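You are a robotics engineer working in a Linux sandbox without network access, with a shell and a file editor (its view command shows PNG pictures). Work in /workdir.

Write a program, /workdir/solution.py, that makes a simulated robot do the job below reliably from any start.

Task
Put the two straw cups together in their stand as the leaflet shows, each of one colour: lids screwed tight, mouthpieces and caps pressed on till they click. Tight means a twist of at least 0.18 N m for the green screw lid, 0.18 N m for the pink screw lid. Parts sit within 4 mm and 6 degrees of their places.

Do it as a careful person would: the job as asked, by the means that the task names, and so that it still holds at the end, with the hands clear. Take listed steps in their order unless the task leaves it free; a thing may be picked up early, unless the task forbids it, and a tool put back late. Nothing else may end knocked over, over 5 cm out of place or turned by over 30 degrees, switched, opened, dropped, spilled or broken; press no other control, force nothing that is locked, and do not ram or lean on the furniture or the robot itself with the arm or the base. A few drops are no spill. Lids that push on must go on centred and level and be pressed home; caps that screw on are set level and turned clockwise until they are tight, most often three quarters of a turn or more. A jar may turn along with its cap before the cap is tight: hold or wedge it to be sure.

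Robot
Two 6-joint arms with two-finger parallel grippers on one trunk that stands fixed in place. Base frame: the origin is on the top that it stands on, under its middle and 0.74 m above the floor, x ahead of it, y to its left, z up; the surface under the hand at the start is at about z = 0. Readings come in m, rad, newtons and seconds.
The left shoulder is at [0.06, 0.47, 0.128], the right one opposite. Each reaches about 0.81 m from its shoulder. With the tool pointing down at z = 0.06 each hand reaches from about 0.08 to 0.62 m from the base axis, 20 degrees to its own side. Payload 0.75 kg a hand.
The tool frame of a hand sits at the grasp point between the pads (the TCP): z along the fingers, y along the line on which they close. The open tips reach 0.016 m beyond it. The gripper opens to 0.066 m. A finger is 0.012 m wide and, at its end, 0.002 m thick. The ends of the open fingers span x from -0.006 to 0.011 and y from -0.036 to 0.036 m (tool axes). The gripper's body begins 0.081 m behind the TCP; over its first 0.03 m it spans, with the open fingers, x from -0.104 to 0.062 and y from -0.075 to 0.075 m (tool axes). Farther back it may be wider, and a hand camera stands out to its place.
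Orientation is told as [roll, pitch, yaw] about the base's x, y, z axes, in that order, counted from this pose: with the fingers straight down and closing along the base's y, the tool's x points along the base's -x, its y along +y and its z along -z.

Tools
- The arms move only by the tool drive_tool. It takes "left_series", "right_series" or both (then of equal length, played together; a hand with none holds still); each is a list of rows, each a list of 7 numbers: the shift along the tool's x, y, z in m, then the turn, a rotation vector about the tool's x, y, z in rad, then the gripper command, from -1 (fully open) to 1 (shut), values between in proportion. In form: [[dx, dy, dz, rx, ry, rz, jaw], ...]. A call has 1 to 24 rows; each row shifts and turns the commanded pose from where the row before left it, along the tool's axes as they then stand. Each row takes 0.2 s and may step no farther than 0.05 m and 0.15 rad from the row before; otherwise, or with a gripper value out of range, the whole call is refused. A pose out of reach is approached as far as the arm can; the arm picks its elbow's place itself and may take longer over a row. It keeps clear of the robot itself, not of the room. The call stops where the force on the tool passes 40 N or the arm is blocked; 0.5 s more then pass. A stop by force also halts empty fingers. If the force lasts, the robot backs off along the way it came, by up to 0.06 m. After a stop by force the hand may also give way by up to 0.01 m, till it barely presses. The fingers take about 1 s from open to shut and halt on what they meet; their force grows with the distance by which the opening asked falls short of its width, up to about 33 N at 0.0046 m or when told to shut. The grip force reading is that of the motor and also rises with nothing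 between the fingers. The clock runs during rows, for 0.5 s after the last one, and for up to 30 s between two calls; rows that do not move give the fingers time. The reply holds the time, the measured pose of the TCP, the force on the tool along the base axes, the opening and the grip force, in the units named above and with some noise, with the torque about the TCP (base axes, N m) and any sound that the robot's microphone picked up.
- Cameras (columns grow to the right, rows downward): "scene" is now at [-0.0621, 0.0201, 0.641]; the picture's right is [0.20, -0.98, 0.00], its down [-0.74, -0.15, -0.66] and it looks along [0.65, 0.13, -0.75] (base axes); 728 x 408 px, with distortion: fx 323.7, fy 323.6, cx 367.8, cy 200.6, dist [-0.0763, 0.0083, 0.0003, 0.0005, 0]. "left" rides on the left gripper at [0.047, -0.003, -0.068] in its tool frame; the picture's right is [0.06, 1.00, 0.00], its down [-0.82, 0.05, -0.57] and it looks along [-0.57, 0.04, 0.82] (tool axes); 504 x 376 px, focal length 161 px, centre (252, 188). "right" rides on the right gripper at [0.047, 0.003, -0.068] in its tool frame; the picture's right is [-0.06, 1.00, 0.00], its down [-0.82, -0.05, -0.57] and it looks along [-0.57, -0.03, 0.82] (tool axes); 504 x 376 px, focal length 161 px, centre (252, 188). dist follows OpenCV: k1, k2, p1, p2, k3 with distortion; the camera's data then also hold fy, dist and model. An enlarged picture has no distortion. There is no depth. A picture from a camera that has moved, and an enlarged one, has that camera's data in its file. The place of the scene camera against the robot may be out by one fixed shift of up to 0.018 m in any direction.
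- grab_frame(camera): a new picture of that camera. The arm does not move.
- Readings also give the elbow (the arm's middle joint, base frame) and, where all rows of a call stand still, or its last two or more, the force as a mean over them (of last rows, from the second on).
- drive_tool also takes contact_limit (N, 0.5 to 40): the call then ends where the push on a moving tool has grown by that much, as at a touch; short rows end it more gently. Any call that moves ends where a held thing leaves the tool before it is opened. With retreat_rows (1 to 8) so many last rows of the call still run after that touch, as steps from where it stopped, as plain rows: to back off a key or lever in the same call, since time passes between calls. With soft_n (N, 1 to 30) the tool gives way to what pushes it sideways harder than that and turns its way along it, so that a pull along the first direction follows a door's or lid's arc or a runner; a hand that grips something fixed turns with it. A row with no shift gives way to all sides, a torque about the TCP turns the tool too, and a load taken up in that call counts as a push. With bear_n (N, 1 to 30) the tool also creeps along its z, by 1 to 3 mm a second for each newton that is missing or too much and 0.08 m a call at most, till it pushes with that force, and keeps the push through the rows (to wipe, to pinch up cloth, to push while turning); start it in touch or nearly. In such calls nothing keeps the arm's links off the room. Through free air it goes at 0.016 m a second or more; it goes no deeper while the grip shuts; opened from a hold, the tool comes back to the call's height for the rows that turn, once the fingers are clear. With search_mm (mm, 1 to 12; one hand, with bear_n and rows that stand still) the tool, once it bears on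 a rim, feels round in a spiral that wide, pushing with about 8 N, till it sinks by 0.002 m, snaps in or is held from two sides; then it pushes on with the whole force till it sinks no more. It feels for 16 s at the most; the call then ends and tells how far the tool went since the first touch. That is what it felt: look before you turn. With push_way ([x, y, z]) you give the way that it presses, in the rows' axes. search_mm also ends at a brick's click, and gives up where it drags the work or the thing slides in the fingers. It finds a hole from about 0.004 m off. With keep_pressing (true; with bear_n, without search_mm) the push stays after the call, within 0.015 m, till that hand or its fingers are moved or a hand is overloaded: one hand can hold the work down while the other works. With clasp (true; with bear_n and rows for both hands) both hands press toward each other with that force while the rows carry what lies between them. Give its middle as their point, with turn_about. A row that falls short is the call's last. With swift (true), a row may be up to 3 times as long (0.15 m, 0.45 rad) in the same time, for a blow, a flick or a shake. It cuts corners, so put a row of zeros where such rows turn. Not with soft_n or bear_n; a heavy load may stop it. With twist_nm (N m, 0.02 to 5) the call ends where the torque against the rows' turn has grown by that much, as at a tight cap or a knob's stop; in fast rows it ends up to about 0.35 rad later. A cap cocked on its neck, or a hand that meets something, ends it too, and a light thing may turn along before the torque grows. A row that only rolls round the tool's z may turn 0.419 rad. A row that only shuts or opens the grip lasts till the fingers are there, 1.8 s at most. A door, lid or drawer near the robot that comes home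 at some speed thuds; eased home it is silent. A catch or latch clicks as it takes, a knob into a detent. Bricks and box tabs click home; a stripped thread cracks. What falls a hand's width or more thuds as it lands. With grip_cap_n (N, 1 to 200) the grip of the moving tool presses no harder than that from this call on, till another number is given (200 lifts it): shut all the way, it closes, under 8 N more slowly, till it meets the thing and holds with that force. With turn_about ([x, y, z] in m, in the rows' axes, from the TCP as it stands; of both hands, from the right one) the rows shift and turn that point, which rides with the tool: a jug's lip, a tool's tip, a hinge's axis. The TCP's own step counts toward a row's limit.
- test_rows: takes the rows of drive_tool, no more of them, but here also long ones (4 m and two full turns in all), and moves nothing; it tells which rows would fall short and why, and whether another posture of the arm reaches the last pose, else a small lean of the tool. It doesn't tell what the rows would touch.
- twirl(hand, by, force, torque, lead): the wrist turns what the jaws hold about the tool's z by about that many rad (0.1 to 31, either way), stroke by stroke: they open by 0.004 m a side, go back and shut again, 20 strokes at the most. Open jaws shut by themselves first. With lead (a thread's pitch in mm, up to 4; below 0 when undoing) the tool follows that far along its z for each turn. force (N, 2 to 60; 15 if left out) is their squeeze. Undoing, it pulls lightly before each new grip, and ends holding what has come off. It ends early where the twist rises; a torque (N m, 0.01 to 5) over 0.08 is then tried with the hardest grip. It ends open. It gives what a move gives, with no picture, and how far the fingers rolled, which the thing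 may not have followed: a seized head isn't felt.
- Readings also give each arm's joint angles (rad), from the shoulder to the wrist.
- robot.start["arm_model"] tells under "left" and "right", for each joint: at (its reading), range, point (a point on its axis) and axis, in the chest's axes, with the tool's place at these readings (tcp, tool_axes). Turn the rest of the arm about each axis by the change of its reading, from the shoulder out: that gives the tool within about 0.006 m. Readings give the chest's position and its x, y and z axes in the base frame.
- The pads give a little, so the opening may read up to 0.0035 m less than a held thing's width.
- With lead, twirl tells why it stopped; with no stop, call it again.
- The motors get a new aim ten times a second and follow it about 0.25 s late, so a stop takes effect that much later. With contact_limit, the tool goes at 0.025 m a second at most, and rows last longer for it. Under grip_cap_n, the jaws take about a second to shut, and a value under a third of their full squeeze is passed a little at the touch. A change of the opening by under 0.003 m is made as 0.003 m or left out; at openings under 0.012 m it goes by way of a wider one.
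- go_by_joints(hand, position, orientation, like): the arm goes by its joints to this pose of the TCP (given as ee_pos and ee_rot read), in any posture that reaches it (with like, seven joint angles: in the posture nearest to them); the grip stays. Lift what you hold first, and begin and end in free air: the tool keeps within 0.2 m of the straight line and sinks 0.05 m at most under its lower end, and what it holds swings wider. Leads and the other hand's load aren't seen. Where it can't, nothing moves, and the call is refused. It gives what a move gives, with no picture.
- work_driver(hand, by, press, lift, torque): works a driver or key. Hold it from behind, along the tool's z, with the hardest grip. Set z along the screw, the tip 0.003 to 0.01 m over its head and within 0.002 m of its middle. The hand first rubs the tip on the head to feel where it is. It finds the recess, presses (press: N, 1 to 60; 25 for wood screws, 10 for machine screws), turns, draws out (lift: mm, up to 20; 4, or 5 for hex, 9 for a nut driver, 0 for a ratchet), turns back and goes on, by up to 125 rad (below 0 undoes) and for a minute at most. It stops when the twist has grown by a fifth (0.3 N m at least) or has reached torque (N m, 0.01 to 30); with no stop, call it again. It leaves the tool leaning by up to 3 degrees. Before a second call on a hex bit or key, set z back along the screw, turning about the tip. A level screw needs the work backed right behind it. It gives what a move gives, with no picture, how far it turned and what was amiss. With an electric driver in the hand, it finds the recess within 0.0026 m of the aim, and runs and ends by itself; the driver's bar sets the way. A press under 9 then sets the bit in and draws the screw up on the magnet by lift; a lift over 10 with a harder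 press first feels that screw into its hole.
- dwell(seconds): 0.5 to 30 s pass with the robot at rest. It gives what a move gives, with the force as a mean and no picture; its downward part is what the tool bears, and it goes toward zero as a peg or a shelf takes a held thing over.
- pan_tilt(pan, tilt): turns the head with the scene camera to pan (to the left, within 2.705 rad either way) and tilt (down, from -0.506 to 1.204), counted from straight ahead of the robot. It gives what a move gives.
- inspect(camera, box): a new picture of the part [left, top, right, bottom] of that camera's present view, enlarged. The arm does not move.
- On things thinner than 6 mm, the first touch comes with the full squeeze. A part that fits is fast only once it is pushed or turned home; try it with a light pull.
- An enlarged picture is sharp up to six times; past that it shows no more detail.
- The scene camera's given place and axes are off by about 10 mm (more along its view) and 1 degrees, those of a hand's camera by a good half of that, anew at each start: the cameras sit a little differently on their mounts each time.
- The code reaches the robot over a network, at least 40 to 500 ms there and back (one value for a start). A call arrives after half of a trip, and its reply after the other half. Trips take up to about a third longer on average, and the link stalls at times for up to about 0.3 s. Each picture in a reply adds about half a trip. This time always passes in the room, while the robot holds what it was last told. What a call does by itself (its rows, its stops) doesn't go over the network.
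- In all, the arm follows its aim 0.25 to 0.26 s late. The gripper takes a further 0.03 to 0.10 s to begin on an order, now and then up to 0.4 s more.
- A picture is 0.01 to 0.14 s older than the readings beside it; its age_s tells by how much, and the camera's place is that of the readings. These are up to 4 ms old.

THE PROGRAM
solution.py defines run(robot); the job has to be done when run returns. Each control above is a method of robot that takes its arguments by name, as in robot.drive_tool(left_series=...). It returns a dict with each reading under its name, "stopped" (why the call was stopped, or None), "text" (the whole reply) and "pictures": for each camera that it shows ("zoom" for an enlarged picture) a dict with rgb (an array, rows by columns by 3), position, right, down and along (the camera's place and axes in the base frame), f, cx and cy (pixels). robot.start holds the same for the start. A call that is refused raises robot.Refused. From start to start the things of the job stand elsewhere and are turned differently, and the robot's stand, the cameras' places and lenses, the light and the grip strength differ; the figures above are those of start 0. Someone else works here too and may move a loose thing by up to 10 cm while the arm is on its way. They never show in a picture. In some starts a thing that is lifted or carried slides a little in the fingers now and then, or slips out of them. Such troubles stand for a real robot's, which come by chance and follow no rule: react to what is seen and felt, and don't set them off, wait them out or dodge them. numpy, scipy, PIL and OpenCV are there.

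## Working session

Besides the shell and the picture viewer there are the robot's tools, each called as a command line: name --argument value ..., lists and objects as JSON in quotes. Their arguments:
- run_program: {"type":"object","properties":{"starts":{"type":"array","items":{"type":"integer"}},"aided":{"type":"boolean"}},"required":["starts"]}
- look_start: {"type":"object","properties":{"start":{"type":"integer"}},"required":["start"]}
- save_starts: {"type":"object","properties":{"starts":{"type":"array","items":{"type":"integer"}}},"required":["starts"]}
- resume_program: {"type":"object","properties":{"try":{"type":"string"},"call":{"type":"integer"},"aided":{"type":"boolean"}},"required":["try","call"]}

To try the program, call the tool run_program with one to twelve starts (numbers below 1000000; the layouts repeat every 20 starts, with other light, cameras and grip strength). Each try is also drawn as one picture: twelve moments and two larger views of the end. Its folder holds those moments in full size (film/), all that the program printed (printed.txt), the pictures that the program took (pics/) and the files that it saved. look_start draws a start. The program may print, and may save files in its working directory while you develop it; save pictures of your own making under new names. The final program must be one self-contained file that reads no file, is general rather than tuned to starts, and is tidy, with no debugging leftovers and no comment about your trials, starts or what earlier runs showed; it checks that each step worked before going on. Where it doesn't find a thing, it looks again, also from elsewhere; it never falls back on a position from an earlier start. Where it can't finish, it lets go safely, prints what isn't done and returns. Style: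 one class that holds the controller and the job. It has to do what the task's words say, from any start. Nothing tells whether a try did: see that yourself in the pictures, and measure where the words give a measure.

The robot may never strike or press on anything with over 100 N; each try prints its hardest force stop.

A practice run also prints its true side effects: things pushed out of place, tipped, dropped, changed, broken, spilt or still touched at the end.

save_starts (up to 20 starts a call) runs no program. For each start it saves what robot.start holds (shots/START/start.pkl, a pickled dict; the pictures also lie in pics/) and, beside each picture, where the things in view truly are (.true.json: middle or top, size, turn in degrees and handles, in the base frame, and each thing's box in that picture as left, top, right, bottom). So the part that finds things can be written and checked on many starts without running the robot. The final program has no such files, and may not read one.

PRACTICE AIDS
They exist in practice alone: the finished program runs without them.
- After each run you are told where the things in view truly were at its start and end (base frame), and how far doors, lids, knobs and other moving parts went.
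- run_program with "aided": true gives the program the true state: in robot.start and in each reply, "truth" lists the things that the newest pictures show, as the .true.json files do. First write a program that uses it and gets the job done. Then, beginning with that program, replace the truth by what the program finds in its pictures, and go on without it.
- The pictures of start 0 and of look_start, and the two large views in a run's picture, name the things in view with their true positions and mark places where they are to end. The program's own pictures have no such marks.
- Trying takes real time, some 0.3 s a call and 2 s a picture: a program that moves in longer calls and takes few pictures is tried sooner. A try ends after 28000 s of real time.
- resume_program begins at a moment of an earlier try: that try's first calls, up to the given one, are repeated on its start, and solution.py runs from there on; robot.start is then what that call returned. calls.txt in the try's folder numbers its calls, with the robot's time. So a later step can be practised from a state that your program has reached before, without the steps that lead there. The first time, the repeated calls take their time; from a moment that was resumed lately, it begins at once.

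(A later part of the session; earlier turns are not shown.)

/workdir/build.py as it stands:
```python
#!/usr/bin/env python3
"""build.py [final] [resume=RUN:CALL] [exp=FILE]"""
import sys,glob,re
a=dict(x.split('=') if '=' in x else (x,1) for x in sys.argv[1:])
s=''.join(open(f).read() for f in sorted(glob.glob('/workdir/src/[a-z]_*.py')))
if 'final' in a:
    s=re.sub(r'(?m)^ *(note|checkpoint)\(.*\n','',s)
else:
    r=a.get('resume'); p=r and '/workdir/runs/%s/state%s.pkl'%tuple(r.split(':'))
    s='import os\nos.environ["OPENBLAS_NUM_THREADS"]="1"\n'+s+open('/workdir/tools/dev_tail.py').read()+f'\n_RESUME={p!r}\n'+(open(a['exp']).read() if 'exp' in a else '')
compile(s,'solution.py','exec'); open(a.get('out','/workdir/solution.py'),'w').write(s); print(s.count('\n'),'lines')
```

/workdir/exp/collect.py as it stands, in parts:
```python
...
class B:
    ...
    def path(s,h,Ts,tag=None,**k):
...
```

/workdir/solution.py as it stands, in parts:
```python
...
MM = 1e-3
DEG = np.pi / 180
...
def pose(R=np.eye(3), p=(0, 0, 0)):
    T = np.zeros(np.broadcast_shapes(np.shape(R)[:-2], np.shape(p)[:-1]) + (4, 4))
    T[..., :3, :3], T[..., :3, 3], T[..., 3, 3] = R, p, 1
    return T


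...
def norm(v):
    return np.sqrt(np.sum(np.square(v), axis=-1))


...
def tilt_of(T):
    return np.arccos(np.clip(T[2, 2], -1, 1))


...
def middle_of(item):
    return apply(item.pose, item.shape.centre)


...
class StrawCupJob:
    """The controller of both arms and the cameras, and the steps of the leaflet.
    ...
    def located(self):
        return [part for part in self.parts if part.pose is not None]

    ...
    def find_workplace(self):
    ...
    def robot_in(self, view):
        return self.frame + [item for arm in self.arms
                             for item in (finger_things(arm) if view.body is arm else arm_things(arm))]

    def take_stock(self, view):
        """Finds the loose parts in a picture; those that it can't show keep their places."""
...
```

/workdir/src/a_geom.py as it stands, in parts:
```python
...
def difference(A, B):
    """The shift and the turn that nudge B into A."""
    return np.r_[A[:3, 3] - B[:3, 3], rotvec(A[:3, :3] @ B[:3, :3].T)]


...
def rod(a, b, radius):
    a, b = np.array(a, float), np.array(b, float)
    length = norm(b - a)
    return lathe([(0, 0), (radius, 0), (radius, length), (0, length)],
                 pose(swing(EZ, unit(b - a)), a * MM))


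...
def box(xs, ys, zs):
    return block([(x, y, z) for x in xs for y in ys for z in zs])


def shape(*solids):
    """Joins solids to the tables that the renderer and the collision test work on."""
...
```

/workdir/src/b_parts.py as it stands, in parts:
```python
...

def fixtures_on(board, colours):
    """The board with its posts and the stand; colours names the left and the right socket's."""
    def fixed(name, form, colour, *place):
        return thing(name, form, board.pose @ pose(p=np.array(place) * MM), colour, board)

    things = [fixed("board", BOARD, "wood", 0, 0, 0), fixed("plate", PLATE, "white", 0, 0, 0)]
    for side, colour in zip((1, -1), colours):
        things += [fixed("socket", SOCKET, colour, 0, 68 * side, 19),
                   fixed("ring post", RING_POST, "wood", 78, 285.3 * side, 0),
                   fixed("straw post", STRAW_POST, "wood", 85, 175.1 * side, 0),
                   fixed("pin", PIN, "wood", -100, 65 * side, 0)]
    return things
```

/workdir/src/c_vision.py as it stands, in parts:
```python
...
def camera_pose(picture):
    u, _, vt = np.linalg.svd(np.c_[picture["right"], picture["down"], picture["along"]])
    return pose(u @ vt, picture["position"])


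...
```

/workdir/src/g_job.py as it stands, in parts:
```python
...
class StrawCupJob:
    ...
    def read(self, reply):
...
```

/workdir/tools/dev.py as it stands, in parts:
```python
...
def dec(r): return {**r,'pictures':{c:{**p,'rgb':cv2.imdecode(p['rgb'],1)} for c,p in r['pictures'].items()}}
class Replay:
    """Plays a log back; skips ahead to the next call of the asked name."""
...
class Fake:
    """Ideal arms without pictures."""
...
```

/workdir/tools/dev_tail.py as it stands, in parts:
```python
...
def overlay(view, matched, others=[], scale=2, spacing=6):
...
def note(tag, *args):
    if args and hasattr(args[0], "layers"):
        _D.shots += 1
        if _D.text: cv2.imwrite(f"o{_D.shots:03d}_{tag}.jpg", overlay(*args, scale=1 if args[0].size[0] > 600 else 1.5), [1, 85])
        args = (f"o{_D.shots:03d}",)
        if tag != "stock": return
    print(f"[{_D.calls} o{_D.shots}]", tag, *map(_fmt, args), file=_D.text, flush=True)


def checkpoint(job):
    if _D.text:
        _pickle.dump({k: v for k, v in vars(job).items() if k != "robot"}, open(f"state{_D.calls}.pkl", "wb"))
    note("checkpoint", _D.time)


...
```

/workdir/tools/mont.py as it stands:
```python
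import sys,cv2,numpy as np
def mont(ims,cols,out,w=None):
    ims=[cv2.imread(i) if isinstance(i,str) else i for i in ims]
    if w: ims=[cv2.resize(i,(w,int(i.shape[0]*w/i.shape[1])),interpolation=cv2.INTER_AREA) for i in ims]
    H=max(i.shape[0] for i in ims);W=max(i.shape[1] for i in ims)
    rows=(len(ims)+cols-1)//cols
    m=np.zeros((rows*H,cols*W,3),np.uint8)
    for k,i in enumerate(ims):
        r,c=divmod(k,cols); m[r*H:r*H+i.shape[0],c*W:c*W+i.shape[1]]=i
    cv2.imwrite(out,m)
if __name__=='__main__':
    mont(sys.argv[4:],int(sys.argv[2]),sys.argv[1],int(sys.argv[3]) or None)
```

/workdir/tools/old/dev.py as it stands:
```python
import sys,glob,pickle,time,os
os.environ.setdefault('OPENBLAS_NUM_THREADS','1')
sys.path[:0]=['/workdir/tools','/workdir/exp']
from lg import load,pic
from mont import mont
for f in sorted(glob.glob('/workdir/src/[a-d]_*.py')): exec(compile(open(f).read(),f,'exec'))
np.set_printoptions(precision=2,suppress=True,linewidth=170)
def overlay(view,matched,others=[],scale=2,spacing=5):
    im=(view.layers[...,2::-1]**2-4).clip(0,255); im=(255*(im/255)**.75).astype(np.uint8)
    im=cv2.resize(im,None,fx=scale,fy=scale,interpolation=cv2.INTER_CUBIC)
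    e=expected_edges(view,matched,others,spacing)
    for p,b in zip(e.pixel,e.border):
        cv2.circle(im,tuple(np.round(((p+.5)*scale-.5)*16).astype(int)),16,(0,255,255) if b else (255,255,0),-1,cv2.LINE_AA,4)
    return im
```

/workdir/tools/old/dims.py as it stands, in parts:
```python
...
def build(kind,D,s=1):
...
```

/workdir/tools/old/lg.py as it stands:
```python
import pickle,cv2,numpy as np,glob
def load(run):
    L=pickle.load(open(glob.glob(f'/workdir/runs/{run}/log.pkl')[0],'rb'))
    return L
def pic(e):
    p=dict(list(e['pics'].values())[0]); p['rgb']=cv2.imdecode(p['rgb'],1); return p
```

run_program --starts '[0,1,2,3,4,5,6,7,8,9]' --aided true

```text
start 0: the program ran to its end; ended at 113 s after 51 calls; force stops 0; side effects: none; picture: runs/007_start0/film.png
truly, at the start (base frame, m): green cup middle [0.324, 0.402, 0.055], turned 107.0 degrees; green handle ring middle [0.45, 0.418, 0.016], turned -69.0 degrees; green valve straw middle [0.193, 0.188, 0.021], turned -86.0 degrees; pink cup middle [0.184, 0.047, 0.055], turned 169.0 degrees; pink handle ring middle [0.388, -0.235, 0.039], turned -90.0 degrees; pink valve straw middle [0.455, -0.158, 0.021], turned -55.0 degrees; green screw lid middle [0.101, 0.323, 0.014], turned -161.0 degrees; green mouthpiece middle [0.189, -0.052, 0.017], turned -89.0 degrees; green dust cap middle [0.265, 0.249, 0.031], turned 163.0 degrees; pink screw lid middle [0.225, -0.24, 0.023], turned -90.0 degrees; pink mouthpiece middle [0.285, -0.15, 0.017], turned -94.0 degrees; pink dust cap middle [0.205, -0.087, 0.031], turned 131.0 degrees; yellow t-shirt middle [0.286, 0.668, 0.032], its own corners (two of the hem, then the upper outer ends) [[0.29, 0.589, 0.001], [0.282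, 0.661, 0.001], [0.384, 0.717, 0.001], [0.209, 0.613, 0.001]], the middle of its top edge [0.309, 0.752, 0.005], 21% lying open
truly, at the end (base frame, m): green cup middle [0.324, 0.402, 0.055], turned 107.0 degrees; green handle ring middle [0.45, 0.418, 0.016], turned -69.0 degrees; green valve straw middle [0.193, 0.188, 0.021], turned -86.0 degrees; pink cup middle [0.184, 0.047, 0.055], turned 169.0 degrees; pink handle ring middle [0.388, -0.235, 0.039], turned -90.0 degrees; pink valve straw middle [0.455, -0.158, 0.021], turned -55.0 degrees; green screw lid middle [0.101, 0.323, 0.014], turned -161.0 degrees; green mouthpiece middle [0.189, -0.052, 0.017], turned -89.0 degrees; green dust cap middle [0.265, 0.249, 0.031], turned 163.0 degrees; pink screw lid middle [0.225, -0.24, 0.023], turned -90.0 degrees; pink mouthpiece middle [0.285, -0.15, 0.017], turned -94.0 degrees; pink dust cap middle [0.205, -0.087, 0.031], turned 131.0 degrees; yellow t-shirt middle [0.286, 0.668, 0.032], its own corners (two of the hem, then the upper outer ends) [[0.29, 0.589, 0.001], [0.282, 0.661, 0.001], [0.384, 0.717, 0.001], [0.209, 0.613, 0.001]], the middle of its top edge [0.309, 0.752, 0.005], 21% lying open

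start 1: the program ran to its end; ended at 122 s after 50 calls; force stops 0; side effects: none; picture: runs/007_start1/film.png
truly, at the start (base frame, m): green cup middle [0.116, 0.27, 0.046], turned 154.0 degrees; green handle ring middle [0.298, 0.379, 0.033], turned 167.0 degrees; green valve straw middle [0.273, 0.29, 0.027], turned -33.0 degrees; pink cup middle [0.211, 0.153, 0.055], turned -170.0 degrees; pink handle ring middle [0.388, -0.235, 0.039], turned -90.0 degrees; pink valve straw middle [0.488, -0.218, 0.057], turned 110.0 degrees; green screw lid middle [0.187, 0.035, 0.023], turned -75.0 degrees; green mouthpiece middle [0.211, 0.222, 0.017], turned -75.0 degrees; green dust cap middle [0.499, 0.395, 0.022], turned -19.0 degrees; pink screw lid middle [0.225, -0.24, 0.023], turned -90.0 degrees; pink mouthpiece middle [0.235, -0.07, 0.017], turned -59.0 degrees; pink dust cap middle [0.145, -0.091, 0.022], turned -18.0 degrees; white cup stand middle [0.31, 0.05, 0.024], turned -90.0 degrees; straw cup board middle [0.31, 0.05, 0.044], turned -90.0 degrees; straw cup leaflet middle [0.59, 0.079, 0.133], turned -89.0 degrees
truly, at the end (base frame, m): green cup middle [0.116, 0.27, 0.046], turned 154.0 degrees; green handle ring middle [0.298, 0.379, 0.033], turned 167.0 degrees; green valve straw middle [0.273, 0.29, 0.027], turned -33.0 degrees; pink cup middle [0.211, 0.153, 0.055], turned -170.0 degrees; pink handle ring middle [0.388, -0.235, 0.039], turned -90.0 degrees; pink valve straw middle [0.488, -0.218, 0.057], turned 110.0 degrees; green screw lid middle [0.187, 0.035, 0.023], turned -75.0 degrees; green mouthpiece middle [0.211, 0.222, 0.017], turned -75.0 degrees; green dust cap middle [0.499, 0.395, 0.022],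 turned -19.0 degrees; pink screw lid middle [0.225, -0.24, 0.023], turned -90.0 degrees; pink mouthpiece middle [0.235, -0.07, 0.017], turned -59.0 degrees; pink dust cap middle [0.145, -0.091, 0.022], turned -18.0 degrees; yellow t-shirt middle [0.286, 0.668, 0.032], its own corners (two of the hem, then the upper outer ends) [[0.29, 0.589, 0.001], [0.282, 0.661, 0.001], [0.384, 0.717, 0.001], [0.209, 0.613, 0.001]], the middle of its top edge [0.309, 0.752, 0.005], 21% lying open

start 2: the program ran to its end; ended at 114 s after 51 calls; force stops 0; side effects: none; picture: runs/007_start2/film.png
truly, at the start (base frame, m): green cup middle [0.102, 0.156, 0.028], turned -104.0 degrees; green handle ring middle [0.445, 0.428, 0.016], turned 113.0 degrees; green valve straw middle [0.232, 0.294, 0.027], turned -158.0 degrees; pink cup middle [0.413, -0.018, 0.055], turned -100.0 degrees; pink handle ring middle [0.388, -0.235, 0.039], turned -90.0 degrees; pink valve straw middle [0.419, -0.101, 0.027], turned 40.0 degrees; green screw lid middle [0.053, 0.219, 0.014], turned -81.0 degrees; green mouthpiece middle [0.233, 0.032, 0.017], turned 14.0 degrees; green dust cap middle [0.183, 0.171, 0.031], turned -114.0 degrees; pink screw lid middle [0.225, -0.24, 0.023], turned -90.0 degrees; pink mouthpiece middle [0.272, 0.227, 0.017], turned -11.0 degrees; pink dust cap middle [0.132, -0.076, 0.022], turned 9.0 degrees; white cup stand middle [0.31, 0.05, 0.024], turned -90.0 degrees; straw cup board middle [0.31, 0.05, 0.044], turned -90.0 degrees; straw cup leaflet middle [0.592, 0.063, 0.133], turned -89.0 degrees
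truly, at the end (base frame, m): green cup middle [0.102, 0.156, 0.028], turned -104.0 degrees; green handle ring middle [0.445, 0.428, 0.016], turned 113.0 degrees; green valve straw middle [0.232, 0.294, 0.027], turned -158.0 degrees; pink cup middle [0.413, -0.018, 0.055], turned -100.0 degrees; pink handle ring middle [0.388, -0.235, 0.039], turned -90.0 degrees; pink valve straw middle [0.419, -0.101, 0.027], turned 40.0 degrees; green screw lid middle [0.053, 0.219, 0.014], turned -81.0 degrees; green mouthpiece middle [0.233, 0.032, 0.017], turned 14.0 degrees; green dust cap middle [0.183, 0.171, 0.031], turned -114.0 degrees; pink screw lid middle [0.225, -0.24, 0.023], turned -90.0 degrees; pink mouthpiece middle [0.272, 0.227, 0.017], turned -11.0 degrees; pink dust cap middle [0.132, -0.076, 0.022], turned 9.0 degrees; yellow t-shirt middle [0.286, 0.668, 0.032], its own corners (two of the hem, then the upper outer ends) [[0.29, 0.589, 0.001], [0.282, 0.661, 0.001], [0.384, 0.717, 0.001], [0.209, 0.613, 0.001]], the middle of its top edge [0.309, 0.752, 0.005], 21% lying open

start 3: the program ran to its end; ended at 122 s after 50 calls; force stops 0; side effects: none; picture: runs/007_start3/film.png
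truly, at the start (base frame, m): green cup middle [0.306, 0.327, 0.055], turned -19.0 degrees; green handle ring middle [0.405, 0.464, 0.022], turned 86.0 degrees; green valve straw middle [0.24, -0.028, 0.021], turned 110.0 degrees; pink cup middle [0.1, -0.014, 0.046], turned -154.0 degrees; pink handle ring middle [0.438, -0.185, 0.039], turned -90.0 degrees; pink valve straw middle [0.458, 0.025, 0.027], turned 118.0 degrees; green screw lid middle [0.24, 0.155, 0.023], turned -169.0 degrees; green mouthpiece middle [0.515, 0.128, 0.008], turned 5.0 degrees; green dust cap middle [0.468, 0.235, 0.031], turned 24.0 degrees; pink screw lid middle [0.275, -0.19, 0.023], turned -90.0 degrees; pink mouthpiece middle [0.196, 0.236, 0.008], turned 143.0 degrees; pink dust cap middle [0.344, -0.405, 0.022], turned -78.0 degrees; white cup stand middle [0.36, 0.1, 0.024], turned -90.0 degrees; straw cup board middle [0.36, 0.1, 0.044], turned -90.0 degrees; straw cup leaflet middle [0.635, 0.1, 0.133], turned -90.0 degrees
truly, at the end (base frame, m): green cup middle [0.306, 0.327, 0.055], turned -19.0 degrees; green handle ring middle [0.405, 0.464, 0.022], turned 86.0 degrees; green valve straw middle [0.24, -0.028, 0.021], turned 110.0 degrees; pink cup middle [0.1, -0.014, 0.046], turned -154.0 degrees; pink handle ring middle [0.438, -0.185, 0.039], turned -90.0 degrees; pink valve straw middle [0.458, 0.025, 0.027], turned 118.0 degrees; green screw lid middle [0.24, 0.155, 0.023], turned -169.0 degrees; green mouthpiece middle [0.515, 0.128, 0.008], turned 5.0 degrees; green dust cap middle [0.468, 0.235, 0.031], turned 24.0 degrees; pink screw lid middle [0.275, -0.19, 0.023], turned -90.0 degrees; pink mouthpiece middle [0.196, 0.236, 0.008], turned 143.0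 degrees; pink dust cap middle [0.344, -0.405, 0.022], turned -78.0 degrees; yellow t-shirt middle [0.336, 0.718, 0.032], its own corners (two of the hem, then the upper outer ends) [[0.34, 0.639, 0.001], [0.332, 0.711, 0.001], [0.434, 0.767, 0.001], [0.259, 0.663, 0.001]], the middle of its top edge [0.359, 0.802, 0.005], 21% lying open

start 4: the program ran to its end; ended at 132 s after 52 calls; force stops 0; side effects: none; picture: runs/007_start4/film.png
truly, at the start (base frame, m): green cup middle [0.127, 0.084, 0.046], turned 166.0 degrees; green handle ring middle [0.394, 0.351, 0.028], turned -120.0 degrees; green valve straw middle [0.475, 0.227, 0.024], turned -75.0 degrees; pink cup middle [0.463, -0.036, 0.055], turned 121.0 degrees; pink handle ring middle [0.438, -0.285, 0.039], turned -90.0 degrees; pink valve straw middle [0.162, -0.205, 0.057], turned 94.0 degrees; green screw lid middle [0.275, 0.29, 0.023], turned -90.0 degrees; green mouthpiece middle [0.476, -0.125, 0.017], turned -65.0 degrees; green dust cap middle [0.526, 0.322, 0.025], turned -36.0 degrees; pink screw lid middle [0.275, -0.29, 0.023], turned -90.0 degrees; pink mouthpiece middle [0.26, 0.028, 0.017], turned -2.0 degrees; pink dust cap middle [0.224, -0.026, 0.031], turned -68.0 degrees; white cup stand middle [0.36, 0.0, 0.024], turned -90.0 degrees; straw cup board middle [0.36, 0.0, 0.044], turned -90.0 degrees; straw cup leaflet middle [0.637, 0.003, 0.133], turned -90.0 degrees
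truly, at the end (base frame, m): green cup middle [0.127, 0.084, 0.046], turned 166.0 degrees; green handle ring middle [0.394, 0.351, 0.028], turned -120.0 degrees; green valve straw middle [0.475, 0.227, 0.024], turned -75.0 degrees; pink cup middle [0.463, -0.036, 0.055], turned 121.0 degrees; pink handle ring middle [0.438, -0.285, 0.039], turned -90.0 degrees; pink valve straw middle [0.162, -0.205, 0.057], turned 94.0 degrees; green screw lid middle [0.275, 0.29, 0.023], turned -90.0 degrees; green mouthpiece middle [0.476, -0.125, 0.017], turned -65.0 degrees; green dust cap middle [0.526, 0.322, 0.025], turned -36.0 degrees; pink screw lid middle [0.275, -0.29, 0.023], turned -90.0 degrees; pink mouthpiece middle [0.26, 0.028, 0.017], turned -2.0 degrees; pink dust cap middle [0.224, -0.026, 0.031], turned -68.0 degrees; yellow t-shirt middle [0.336, 0.618, 0.032], its own corners (two of the hem, then the upper outer ends) [[0.34, 0.539, 0.001], [0.332, 0.611, 0.001], [0.434, 0.667, 0.001], [0.259, 0.563, 0.001]], the middle of its top edge [0.359, 0.702, 0.005], 21% lying open

start 5: the program ran to its end; ended at 116 s after 50 calls; force stops 0; side effects: none; picture: runs/007_start5/film.png
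truly, at the start (base frame, m): green cup middle [0.256, 0.002, 0.055], turned 38.0 degrees; green handle ring middle [0.459, 0.324, 0.028], turned 4.0 degrees; green valve straw middle [0.195, 0.217, 0.057], turned 178.0 degrees; pink cup middle [0.479, 0.003, 0.055], turned -170.0 degrees; pink handle ring middle [0.438, -0.185, 0.039], turned -90.0 degrees; pink valve straw middle [0.215, 0.114, 0.057], turned -175.0 degrees; green screw lid middle [0.09, 0.262, 0.014], turned 139.0 degrees; green mouthpiece middle [0.461, 0.164, 0.017], turned 122.0 degrees; green dust cap middle [0.302, 0.329, 0.031], turned 26.0 degrees; pink screw lid middle [0.275, -0.19, 0.023], turned -90.0 degrees; pink mouthpiece middle [0.179, -0.064, 0.008], turned -88.0 degrees; pink dust cap middle [0.325, -0.118, 0.031], turned -76.0 degrees; white cup stand middle [0.36, 0.1, 0.024], turned -90.0 degrees; straw cup board middle [0.36, 0.1, 0.044], turned -90.0 degrees; straw cup leaflet middle [0.637, 0.11, 0.133], turned -92.0 degrees
truly, at the end (base frame, m): green cup middle [0.256, 0.002, 0.055], turned 38.0 degrees; green handle ring middle [0.459, 0.324, 0.028], turned 4.0 degrees; green valve straw middle [0.195, 0.217, 0.057], turned 178.0 degrees; pink cup middle [0.479, 0.003, 0.055], turned -170.0 degrees; pink handle ring middle [0.438, -0.185, 0.039], turned -90.0 degrees; pink valve straw middle [0.215, 0.114, 0.057], turned -175.0 degrees; green screw lid middle [0.09, 0.262, 0.014], turned 139.0 degrees; green mouthpiece middle [0.461, 0.164, 0.017], turned 122.0 degrees; green dust cap middle [0.302, 0.329, 0.031], turned 26.0 degrees; pink screw lid middle [0.275, -0.19, 0.023], turned -90.0 degrees; pink mouthpiece middle [0.179, -0.064, 0.008], turned -88.0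 degrees; pink dust cap middle [0.325, -0.118, 0.031], turned -76.0 degrees; yellow t-shirt middle [0.336, 0.718, 0.032], its own corners (two of the hem, then the upper outer ends) [[0.34, 0.639, 0.001], [0.332, 0.711, 0.001], [0.434, 0.767, 0.001], [0.259, 0.663, 0.001]], the middle of its top edge [0.359, 0.802, 0.005], 21% lying open

start 6: the program ran to its end; ended at 112 s after 49 calls; force stops 0; side effects: none; picture: runs/007_start6/film.png
truly, at the start (base frame, m): green cup middle [0.259, 0.003, 0.055], turned -22.0 degrees; green handle ring middle [0.451, 0.439, 0.019], turned -171.0 degrees; green valve straw middle [0.265, 0.375, 0.027], turned 8.0 degrees; pink cup middle [0.25, -0.095, 0.055], turned -135.0 degrees; pink handle ring middle [0.438, -0.185, 0.039], turned -90.0 degrees; pink valve straw middle [0.498, 0.006, 0.021], turned 24.0 degrees; green screw lid middle [0.1, 0.269, 0.014], turned 164.0 degrees; green mouthpiece middle [0.484, 0.234, 0.017], turned 40.0 degrees; green dust cap middle [0.366, 0.27, 0.031], turned 113.0 degrees; pink screw lid middle [0.275, -0.19, 0.023], turned -90.0 degrees; pink mouthpiece middle [0.458, 0.05, 0.017], turned -40.0 degrees; pink dust cap middle [0.423, -0.337, 0.022], turned 143.0 degrees; white cup stand middle [0.36, 0.1, 0.024], turned -90.0 degrees; straw cup board middle [0.36, 0.1, 0.044], turned -90.0 degrees; straw cup leaflet middle [0.635, 0.1, 0.133], turned -90.0 degrees
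truly, at the end (base frame, m): green cup middle [0.259, 0.003, 0.055], turned -22.0 degrees; green handle ring middle [0.451, 0.439, 0.019], turned -171.0 degrees; green valve straw middle [0.265, 0.375, 0.027], turned 8.0 degrees; pink cup middle [0.25, -0.095, 0.055], turned -135.0 degrees; pink handle ring middle [0.438, -0.185, 0.039], turned -90.0 degrees; pink valve straw middle [0.498, 0.006, 0.021], turned 24.0 degrees; green screw lid middle [0.1, 0.269, 0.014], turned 164.0 degrees; green mouthpiece middle [0.484, 0.234, 0.017], turned 40.0 degrees; green dust cap middle [0.366, 0.27, 0.031], turned 113.0 degrees; pink screw lid middle [0.275, -0.19, 0.023], turned -90.0 degrees; pink mouthpiece middle [0.458, 0.05, 0.017], turned -40.0 degrees; pink dust cap middle [0.423, -0.337, 0.022], turned 143.0 degrees; yellow t-shirt middle [0.336, 0.718, 0.032], its own corners (two of the hem, then the upper outer ends) [[0.34, 0.639, 0.001], [0.332, 0.711, 0.001], [0.434, 0.767, 0.001], [0.259, 0.663, 0.001]], the middle of its top edge [0.359, 0.802, 0.005], 21% lying open

start 7: the program ran to its end; ended at 112 s after 46 calls; force stops 0; side effects: none; picture: runs/007_start7/film.png
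truly, at the start (base frame, m): green cup middle [0.461, 0.121, 0.055], turned -112.0 degrees; green handle ring middle [0.403, 0.243, 0.033], turned -16.0 degrees; green valve straw middle [0.186, 0.091, 0.057], turned 85.0 degrees; pink cup middle [0.227, -0.291, 0.055], turned -124.0 degrees; pink handle ring middle [0.438, -0.385, 0.039], turned -90.0 degrees; pink valve straw middle [0.464, -0.207, 0.025], turned -107.0 degrees; green screw lid middle [0.28, 0.113, 0.023], turned -124.0 degrees; green mouthpiece middle [0.452, -0.144, 0.017], turned 95.0 degrees; green dust cap middle [0.246, 0.007, 0.031], turned 167.0 degrees; pink screw lid middle [0.275, -0.39, 0.023], turned -90.0 degrees; pink mouthpiece middle [0.53, -0.273, 0.008], turned -150.0 degrees; pink dust cap middle [0.477, -0.066, 0.031], turned 132.0 degrees; white cup stand middle [0.36, -0.1, 0.024], turned -90.0 degrees; straw cup board middle [0.36, -0.1, 0.044], turned -90.0 degrees; straw cup leaflet middle [0.642, -0.082, 0.133], turned -91.0 degrees
truly, at the end (base frame, m): green cup middle [0.461, 0.121, 0.055], turned -112.0 degrees; green handle ring middle [0.403, 0.243, 0.033], turned -16.0 degrees; green valve straw middle [0.186, 0.091, 0.057], turned 85.0 degrees; pink cup middle [0.227, -0.291, 0.055], turned -124.0 degrees; pink handle ring middle [0.438, -0.385, 0.039], turned -90.0 degrees; pink valve straw middle [0.464, -0.207, 0.025], turned -107.0 degrees; green screw lid middle [0.28, 0.113, 0.023], turned -124.0 degrees; green mouthpiece middle [0.452, -0.144, 0.017], turned 95.0 degrees; green dust cap middle [0.246, 0.007, 0.031], turned 167.0 degrees; pink screw lid middle [0.275, -0.39, 0.023], turned -90.0 degrees; pink mouthpiece middle [0.53, -0.273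, 0.008], turned -150.0 degrees; pink dust cap middle [0.477, -0.066, 0.031], turned 132.0 degrees; yellow t-shirt middle [0.336, 0.518, 0.032], its own corners (two of the hem, then the upper outer ends) [[0.34, 0.439, 0.001], [0.332, 0.511, 0.001], [0.434, 0.567, 0.001], [0.259, 0.463, 0.001]], the middle of its top edge [0.359, 0.602, 0.005], 21% lying open

start 8: the program ran to its end; ended at 110 s after 49 calls; force stops 0; side effects: none; picture: runs/007_start8/film.png
truly, at the start (base frame, m): green cup middle [0.105, 0.144, 0.046], turned -148.0 degrees; green handle ring middle [0.446, 0.407, 0.024], turned -65.0 degrees; green valve straw middle [0.363, 0.434, 0.021], turned 6.0 degrees; pink cup middle [0.079, -0.113, 0.028], turned 87.0 degrees; pink handle ring middle [0.388, -0.235, 0.039], turned -90.0 degrees; pink valve straw middle [0.485, -0.253, 0.057], turned -62.0 degrees; green screw lid middle [0.287, 0.243, 0.023], turned 23.0 degrees; green mouthpiece middle [0.313, -0.128, 0.017], turned 143.0 degrees; green dust cap middle [0.427, 0.051, 0.031], turned 156.0 degrees; pink screw lid middle [0.225, -0.24, 0.023], turned -90.0 degrees; pink mouthpiece middle [0.205, -0.18, 0.017], turned 73.0 degrees; pink dust cap middle [0.404, -0.06, 0.031], turned 119.0 degrees; white cup stand middle [0.31, 0.05, 0.024], turned -90.0 degrees; straw cup board middle [0.31, 0.05, 0.044], turned -90.0 degrees; straw cup leaflet middle [0.59, 0.061, 0.133], turned -91.0 degrees
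truly, at the end (base frame, m): green cup middle [0.105, 0.144, 0.046], turned -148.0 degrees; green handle ring middle [0.446, 0.407, 0.024], turned -65.0 degrees; green valve straw middle [0.363, 0.434, 0.021], turned 6.0 degrees; pink cup middle [0.079, -0.113, 0.028], turned 87.0 degrees; pink handle ring middle [0.388, -0.235, 0.039], turned -90.0 degrees; pink valve straw middle [0.485, -0.253, 0.057], turned -62.0 degrees; green screw lid middle [0.287, 0.243, 0.023], turned 23.0 degrees; green mouthpiece middle [0.313, -0.128, 0.017], turned 143.0 degrees; green dust cap middle [0.427, 0.051, 0.031], turned 156.0 degrees; pink screw lid middle [0.225, -0.24, 0.023], turned -90.0 degrees; pink mouthpiece middle [0.205, -0.18, 0.017], turned 73.0 degrees; pink dust cap middle [0.404, -0.06, 0.031], turned 119.0 degrees; yellow t-shirt middle [0.285, 0.668, 0.032], its own corners (two of the hem, then the upper outer ends) [[0.29, 0.589, 0.001], [0.282, 0.661, 0.001], [0.384, 0.717, 0.001], [0.209, 0.613, 0.001]], the middle of its top edge [0.308, 0.752, 0.005], 21% lying open

start 9: the program ran to its end; ended at 136 s after 51 calls; force stops 0; side effects: none; picture: runs/007_start9/film.png
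truly, at the start (base frame, m): green cup middle [0.267, 0.104, 0.055], turned 98.0 degrees; green handle ring middle [0.546, 0.335, 0.018], turned -38.0 degrees; green valve straw middle [0.465, -0.099, 0.027], turned 139.0 degrees; pink cup middle [0.143, -0.047, 0.028], turned -93.0 degrees; pink handle ring middle [0.438, -0.285, 0.039], turned -90.0 degrees; pink valve straw middle [0.338, -0.177, 0.027], turned -159.0 degrees; green screw lid middle [0.25, 0.248, 0.023], turned -68.0 degrees; green mouthpiece middle [0.201, -0.197, 0.008], turned 136.0 degrees; green dust cap middle [0.348, 0.183, 0.031], turned -108.0 degrees; pink screw lid middle [0.275, -0.29, 0.023], turned -90.0 degrees; pink mouthpiece middle [0.525, -0.18, 0.008], turned -147.0 degrees; pink dust cap middle [0.263, -0.388, 0.022], turned -179.0 degrees; white cup stand middle [0.36, 0.0, 0.024], turned -90.0 degrees; straw cup board middle [0.36, 0.0, 0.044], turned -90.0 degrees; straw cup leaflet middle [0.635, 0.0, 0.133], turned -90.0 degrees
truly, at the end (base frame, m): green cup middle [0.267, 0.104, 0.055], turned 98.0 degrees; green handle ring middle [0.546, 0.335, 0.018], turned -38.0 degrees; green valve straw middle [0.465, -0.099, 0.027], turned 139.0 degrees; pink cup middle [0.143, -0.047, 0.028], turned -93.0 degrees; pink handle ring middle [0.438, -0.285, 0.039], turned -90.0 degrees; pink valve straw middle [0.338, -0.177, 0.027], turned -159.0 degrees; green screw lid middle [0.25, 0.248, 0.023], turned -68.0 degrees; green mouthpiece middle [0.201, -0.197, 0.008], turned 136.0 degrees; green dust cap middle [0.348, 0.183, 0.031], turned -108.0 degrees; pink screw lid middle [0.275, -0.29, 0.023], turned -90.0 degrees; pink mouthpiece middle [0.525, -0.18, 0.008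], turned -147.0 degrees; pink dust cap middle [0.263, -0.388, 0.022], turned -179.0 degrees; yellow t-shirt middle [0.336, 0.618, 0.032], its own corners (two of the hem, then the upper outer ends) [[0.34, 0.539, 0.001], [0.332, 0.611, 0.001], [0.434, 0.667, 0.001], [0.259, 0.563, 0.001]], the middle of its top edge [0.359, 0.702, 0.005], 21% lying open
```

```bash
cd /workdir
for i in 0 3 7; do grep -v "^\[.*learn" runs/007_start$i/notes.txt; grep learn runs/007_start$i/notes.txt | awk 'NR==9||NR==18'; done; grep -c learn runs/007_start*/notes.txt | tr '\n' ' '
cat > tools/det.py <<'E'
from dev import *
def stock(run):
    R=Replay(run); j=StrawCupJob(R); v=j.find_workplace(); truth={t['name']:t for e in R.L[:R.i+1] for t in e[2].get('truth',[])}
    off=j.board.pose[:3,3]-(np.array(truth['pink screw lid']['centre'])+[.085,.29,0]); off[2]=0
    return j,v,truth,off
if __name__=='__main__':
  for run in [os.path.basename(r) for a in sys.argv[1:] for r in sorted(glob.glob('/workdir/runs/'+a))]:
    j,v,truth,off=stock(run); t0=time.time(); j.take_stock(v); out=[]
    for p in j.parts:
        t=truth.get(p.name)
        if p.pose is None: out.append('MISSING '+p.name); continue
        if t is None: out.append('untrue '+p.name); continue
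        e=(middle_of(p)-off-t['centre'])/MM
        if norm(e)>6 or abs(tilt_of(p.pose)/DEG-t['tilt'])>8: out.append(f"{p.name} {norm(e):.0f}mm {tilt_of(p.pose)/DEG:.0f}/{t['tilt']}")
    print(run,round(time.time()-t0,1),out); cv2.imwrite(f'/workdir/pics/d_{run}.jpg',overlay(v,j.fixtures+j.located(),j.robot_in(v),1))
E
cd tools; python3 det.py '007*'
```

```text
[8 o1] stock o001
[28 o1] model [-10.63   3.6    0.6   -0.13   0.29   0.     0.98  -0.04   4.69  -0.04   0.17   0.04   0.29  -0.28  -0.08   0.08  -1.95   0.89]
[50 o1] model [-6.04  7.09 -1.02 -0.43  0.21  0.   -3.85 -8.07  2.19 -0.13  0.64  0.18  1.01 -0.41  0.03 -3.13 -1.08  2.26]
[51 o1] checkpoint 112.70
[51 o1] cpu 10.69 sim 112.70
[28 o1] learn left [-1.01  0.52  0.8   0.06  1.64  2.18] 0.86 [3.24 9.97 3.52 4.57 2.52 2.44 1.13 1.65 1.31]
[50 o1] learn right [ 1.22 -0.76  2.41  0.07  0.51  2.14] 0.77 [9.15 3.37 5.78 2.65 2.13 3.66 1.8  1.54 4.84]
[8 o1] stock o001
[26 o1] model [ 3.23 19.03  5.23 -0.19 -0.05 -0.    2.77  1.88 -4.42 -0.01  0.49 -0.1  -0.78  0.33  0.09  1.1  -2.19 -1.96]
[48 o1] model [11.82 18.97  4.34 -0.83  0.41  0.   -6.43  0.85  3.34 -0.24  0.26 -0.12  0.09 -0.49  0.23 -0.11  0.91 -2.68]
[50 o1] checkpoint 121.80
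[50 o1] cpu 10.70 sim 121.80
[26 o1] learn left [-1.16  0.38  1.11  0.6   1.78  2.03] 0.74 [10.52  5.6   1.65  2.53  1.34  7.79  1.36  4.22  3.58]
[48 o1] learn right [ 1.31  0.59  1.15 -0.88  0.53 -2.49] 0.68 [13.45  5.09  6.46  1.55  1.49  2.05 12.81  9.3   1.73]
[8 o1] stock o001
[26 o1] model [-6.96 -5.14  2.39 -0.3   0.02  0.   -7.76  3.4   5.5  -0.14  0.18 -0.13  1.85  0.16 -0.36 -5.62  0.26 -2.27]
[45 o1] model [-10.88 -14.7    2.08   0.32  -0.19  -0.     8.01   1.98  -2.68   0.36   0.36  -0.12  -1.08   0.24  -0.12   3.83  -1.39  -2.58]
[46 o1] checkpoint 111.90
[46 o1] cpu 10.76 sim 111.90
[26 o1] learn left [-1.06  0.4   1.45 -0.59  0.57 -2.5 ] 0.82 [1.58 3.03 1.83 2.38 2.77 1.58 4.1  2.9  6.53]
[45 o1] learn right [ 1.05 -0.62  2.31  0.21  0.6   2.41] 0.83 [0.64 2.74 1.41 0.86 2.56 2.34 0.7  1.65 1.94]
runs/007_start0/notes.txt:18 runs/007_start1/notes.txt:18 runs/007_start2/notes.txt:18 runs/007_start3/notes.txt:18 runs/007_start4/notes.txt:18 runs/007_start5/notes.txt:18 runs/007_start6/notes.txt:18 runs/007_start7/notes.txt:18 runs/007_start8/notes.txt:18 runs/007_start9/notes.txt:18 [8 o1] stock o001
007_start0 4.6 ['green valve straw 8mm 75/81', 'MISSING pink valve straw', 'pink screw lid 3mm 180/0']
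[8 o2] stock o002
007_start1 4.8 ['green screw lid 4mm 180/0', 'pink screw lid 5mm 180/0']
[8 o3] stock o003
007_start2 4.2 ['MISSING pink valve straw', 'pink screw lid 3mm 180/0', 'pink mouthpiece 2mm 90/102']
[8 o4] stock o004
007_start3 4.4 ['green handle ring 8mm 50/48', 'green valve straw 9mm 75/81', 'green screw lid 4mm 180/0', 'pink screw lid 6mm 180/0', 'pink mouthpiece 14mm 24/90']
[8 o5] stock o005
007_start4 4.0 ['green handle ring 6mm 6/5', 'green screw lid 6mm 1/0', 'green dust cap 6mm 101/102']
[8 o6] stock o006
007_start5 4.0 ['pink screw lid 4mm 180/0']
[8 o7] stock o007
007_start6 4.2 ['pink screw lid 7mm 180/0', 'green mouthpiece 6mm 77/90']
[8 o8] stock o008
007_start7 4.2 ['green screw lid 3mm 180/0', 'green mouthpiece 17mm 20/90']
[8 o9] stock o009
007_start8 4.3 ['MISSING green valve straw', 'pink screw lid 8mm 177/0']
[8 o10] stock o010
007_start9 4.4 ['pink mouthpiece 17mm 18/90']
```

```bash
cd /workdir/tools; sed -i 's/        if tag != "stock": return/        return/' dev_tail.py; cat > t2.py <<'E'
from det import *
import dev
run,names=sys.argv[1],sys.argv[2:]
j,v,truth,off=stock(run); J=dev.judge
print(difference(j.head.pose,camera_pose(dec(j.robot.L[j.robot.i][2])['pictures']['zoom']))/U,[round(float(f.match.share),2) for f in j.fixtures])
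def judge(view,g,w):
    J(view,g,w)
    for n in names:
        e=(middle_of(g)-off-truth[n]['centre'])/MM
        if norm(e)<30 and g.name==n: print(g.name,e.round(0),round(tilt_of(g.pose)/DEG),'seen %.2f missed %.2f worth %.0f area %.0f'%(g.seen,g.missed,g.worth,g.area),'outline %.2f/%d detail %.2f/%d'%(g.match.outline,g.match.outer,g.match.detail,g.match.inner))
dev.judge=judge; j.take_stock(v)
E
python3 t2.py 007_start0 'pink screw lid' 'pink valve straw' 'green valve straw';python3 t2.py 007_start8 'pink screw lid' 'green valve straw'; python3 t2.py 007_start9 'pink mouthpiece'
```

```text
[ 0.07  0.87  3.86 -0.73  0.26  0.04] [0.84, 0.81, 0.86, 0.97, 1.0, 1.0, 0.84, 0.88, 0.98, 1.0]
green valve straw [-3. -2.  6.] 75 seen 0.87 missed -0.00 worth 620 area 715 outline 0.00/0 detail 0.00/0
pink screw lid [-3.  2. -1.] 180 seen 0.98 missed -0.00 worth 1097 area 1120 outline 0.00/0 detail 0.00/0
pink screw lid [ 1. -1. -1.] 0 seen 0.99 missed -0.00 worth 1076 area 1089 outline 0.00/0 detail 0.00/0
pink screw lid [-9.  8. 16.] 90 seen 0.98 missed -0.00 worth 952 area 971 outline 0.00/0 detail 0.00/0
pink screw lid [-3.  2. 16.] 90 seen 0.98 missed -0.00 worth 942 area 963 outline 0.00/0 detail 0.00/0
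pink screw lid [-18.   7.  16.] 90 seen 0.96 missed -0.00 worth 873 area 904 outline 0.00/0 detail 0.00/0
[-1.69 -0.29  1.3   0.09 -0.77  0.04] [0.95, 0.79, 0.89, 0.94, 0.97, 1.0, 0.9, 0.76, 1.0, 1.0]
green valve straw [-5. 14. 13.] 117 seen 0.66 missed -0.00 worth 396 area 598 outline 0.47/40 detail 1.00/2
pink screw lid [-7.  4.  0.] 177 seen 0.99 missed -0.00 worth 1099 area 1096 outline 1.00/7 detail 0.00/3
pink screw lid [-3.  0.  0.] 2 seen 0.99 missed -0.00 worth 1093 area 1071 outline 1.00/7 detail 0.00/0
pink screw lid [-12.  11.  17.] 85 seen 0.94 missed -0.00 worth 988 area 1021 outline 1.00/7 detail 0.00/0
pink screw lid [-8.  6. 15.] 101 seen 0.97 missed -0.00 worth 1065 area 1068 outline 1.00/8 detail 0.00/0
pink screw lid [-21.  11.  18.] 79 seen 0.96 missed -0.00 worth 1040 area 1049 outline 0.90/10 detail 0.00/0
[ 1.65 -0.19 -1.1   0.13  0.66 -0.  ] [0.96, 0.71, 0.84, 1.0, 0.97, 1.0, 0.8, 0.77, 0.97, 1.0]
pink mouthpiece [-1.  0.  1.] 94 seen 0.66 missed -0.00 worth 58 area 117 outline 0.33/15 detail 0.00/0
pink mouthpiece [-16.  17.   6.] 87 seen 0.68 missed -0.00 worth 52 area 124 outline 0.28/18 detail 0.00/0
pink mouthpiece [-10.   5.  13.] 18 seen 0.66 missed -0.00 worth 77 area 129 outline 0.44/16 detail 0.00/0
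pink mouthpiece [-12.  15.   0.] 95 seen 0.59 missed -0.00 worth 61 area 133 outline 0.41/17 detail 0.00/2
```

View /workdir/pics/d_007_start8.jpg

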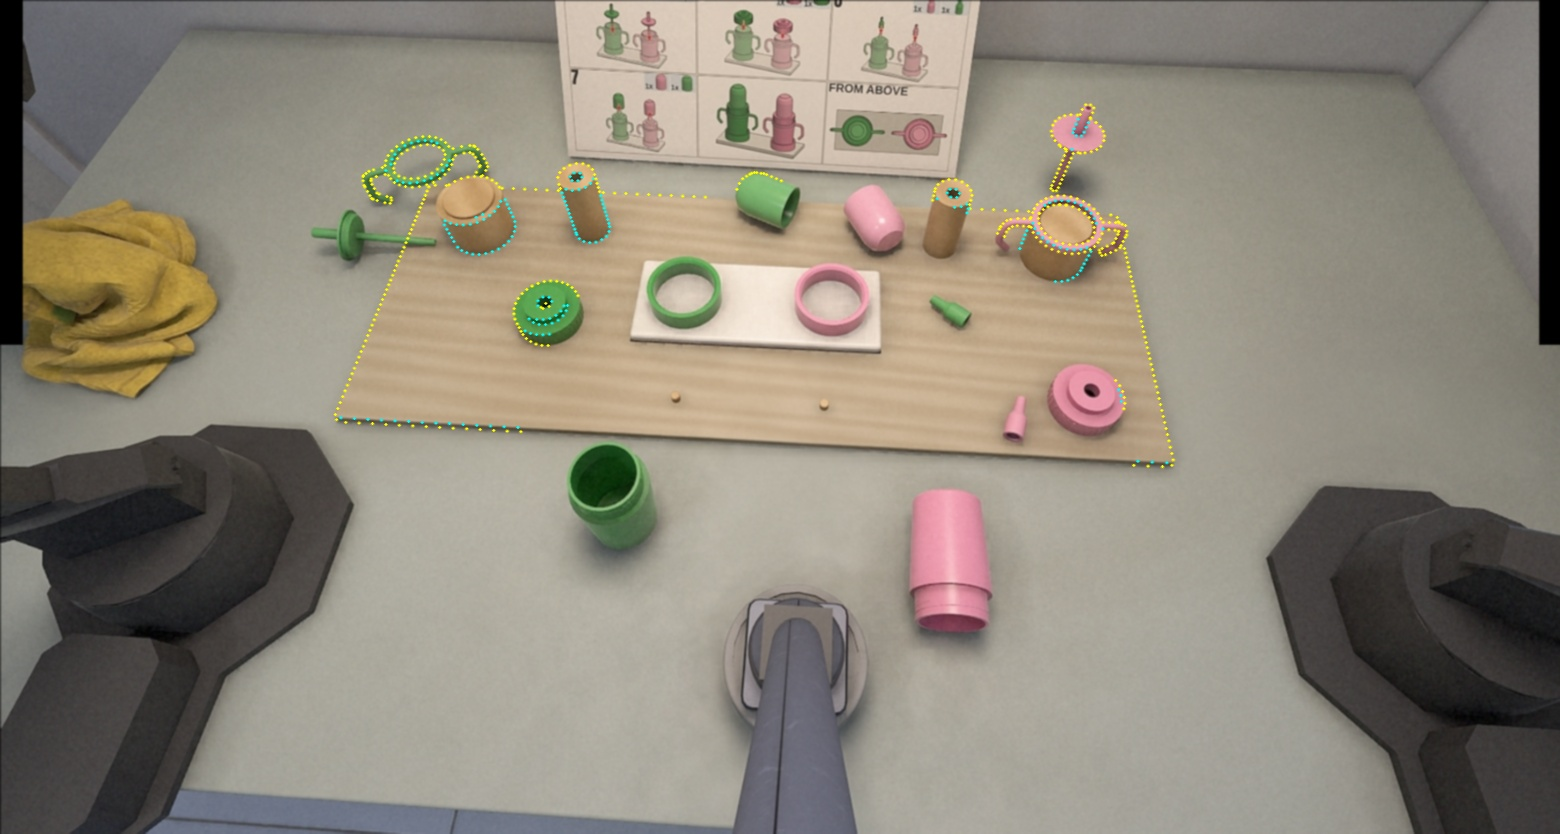

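```bash
cd /workdir; python3 - <<'E'
s=open('src/b_parts.py').read()
i=s.index('MAST = '); j=s.index('\n\n\ndef fixtures_on')
s=s[:i]+'MAST = shape(rod((0, 0, 0), (0, 0, 15), 54), box((-38, 38), (-38, 38), (0, 55)), rod((0, 0, 0), (-90, 0, 450), 24))'+s[j:]
open('src/b_parts.py','w').write(s)
E
cd tools; python3 det.py '007*'
```

```text
007_start0 4.6 ['pink mouthpiece 1mm 107/90']
007_start1 5.0 []
007_start2 4.6 ['MISSING pink valve straw', 'green screw lid 139mm 89/0', 'green dust cap 140mm 84/90']
007_start3 4.7 ['green handle ring 36mm 49/48']
007_start4 4.1 ['green handle ring 6mm 6/5', 'green screw lid 6mm 1/0', 'green dust cap 7mm 101/102']
007_start5 4.4 []
007_start6 4.4 ['green mouthpiece 13mm 90/90']
007_start7 4.4 []
007_start8 4.6 ['green mouthpiece 6mm 76/90']
007_start9 4.6 []
```

```bash
cd /workdir/tools; python3 t2.py 007_start2 'green screw lid' 'pink valve straw' 'green dust cap';python3 t2.py 007_start3 'green handle ring'; python3 t2.py 007_start6 'green mouthpiece'; python3 t2.py 007_start4 'green screw lid'
cat > crop.py <<'E'
import sys,cv2
from mont import mont
ims=[]
for a in sys.argv[2:]:
    f,*b=a.split(':'); im=cv2.imread(f)
    if b: x,y,w,h,s=map(float,b[0].split(',')); im=cv2.resize(im[int(y):int(y+h),int(x):int(x+w)],None,fx=s,fy=s,interpolation=cv2.INTER_CUBIC)
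    ims.append(im)
mont(ims,int(sys.argv[1]),'/workdir/pics/a.png')
E
python3 crop.py 1 ../pics/d_007_start2.jpg:200,100,1000,560,1 ../pics/d_007_start4.jpg:300,60,1000,400,1
```

```text
[  2.65   0.94 -16.76  -0.47   0.57   0.01] [0.87, 0.82, 0.83, 0.94, 1.0, 1.0, 0.87, 0.77, 0.97, 1.0]
green screw lid [-2. -3. -3.] 179 seen 0.98 missed 0.01 worth 1622 area 1643 outline 0.63/62 detail 0.36/59
green screw lid [-1. -1. -0.] 0 seen 0.98 missed 0.01 worth 1867 area 1616 outline 0.74/62 detail 0.97/39
green screw lid [-15. -13.  16.] 93 seen 0.94 missed 0.04 worth 821 area 1146 outline 0.22/63 detail 0.31/58
[  3.31   1.33 -11.64  -0.67   0.8    0.06] [0.89, 0.82, 0.86, 0.94, 0.94, 0.25, 0.85, 0.76, 0.92, 1.0]
[  0.69   1.43 -10.91  -0.82  -0.35   0.13] [0.93, 0.66, 0.88, 1.0, 0.97, 1.0, 0.8, 0.69, 0.97, 1.0]
green mouthpiece [10.  3. -8.] 90 seen 0.89 missed 0.04 worth 151 area 133 outline 0.86/14 detail 0.00/0
green mouthpiece [-5. -2.  6.] 72 seen 0.70 missed 0.22 worth 36 area 139 outline 0.39/23 detail 1.00/1
[ 1.27 -0.03 -0.63 -0.07  0.5   0.09] [0.84, 0.78, 0.84, 0.97, 1.0, 1.0, 0.83, 0.73, 1.0, 1.0]
green screw lid [ 6.  2. -1.] 1 seen 0.93 missed 0.04 worth 1186 area 951 outline 0.92/50 detail 1.00/39
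green screw lid [  6.   2. -10.] 180 seen 0.93 missed 0.04 worth 919 area 949 outline 0.89/37 detail 0.33/46
green screw lid [-10. -10.  16.] 81 seen 0.90 missed 0.06 worth 907 area 978 outline 0.77/48 detail 0.41/41
green screw lid [-4. -5. 15.] 100 seen 0.90 missed 0.06 worth 818 area 983 outline 0.74/47 detail 0.25/53
green screw lid [-14.  -8.  15.] 87 seen 0.92 missed 0.06 worth 652 area 843 outline 0.40/50 detail 0.38/48
```

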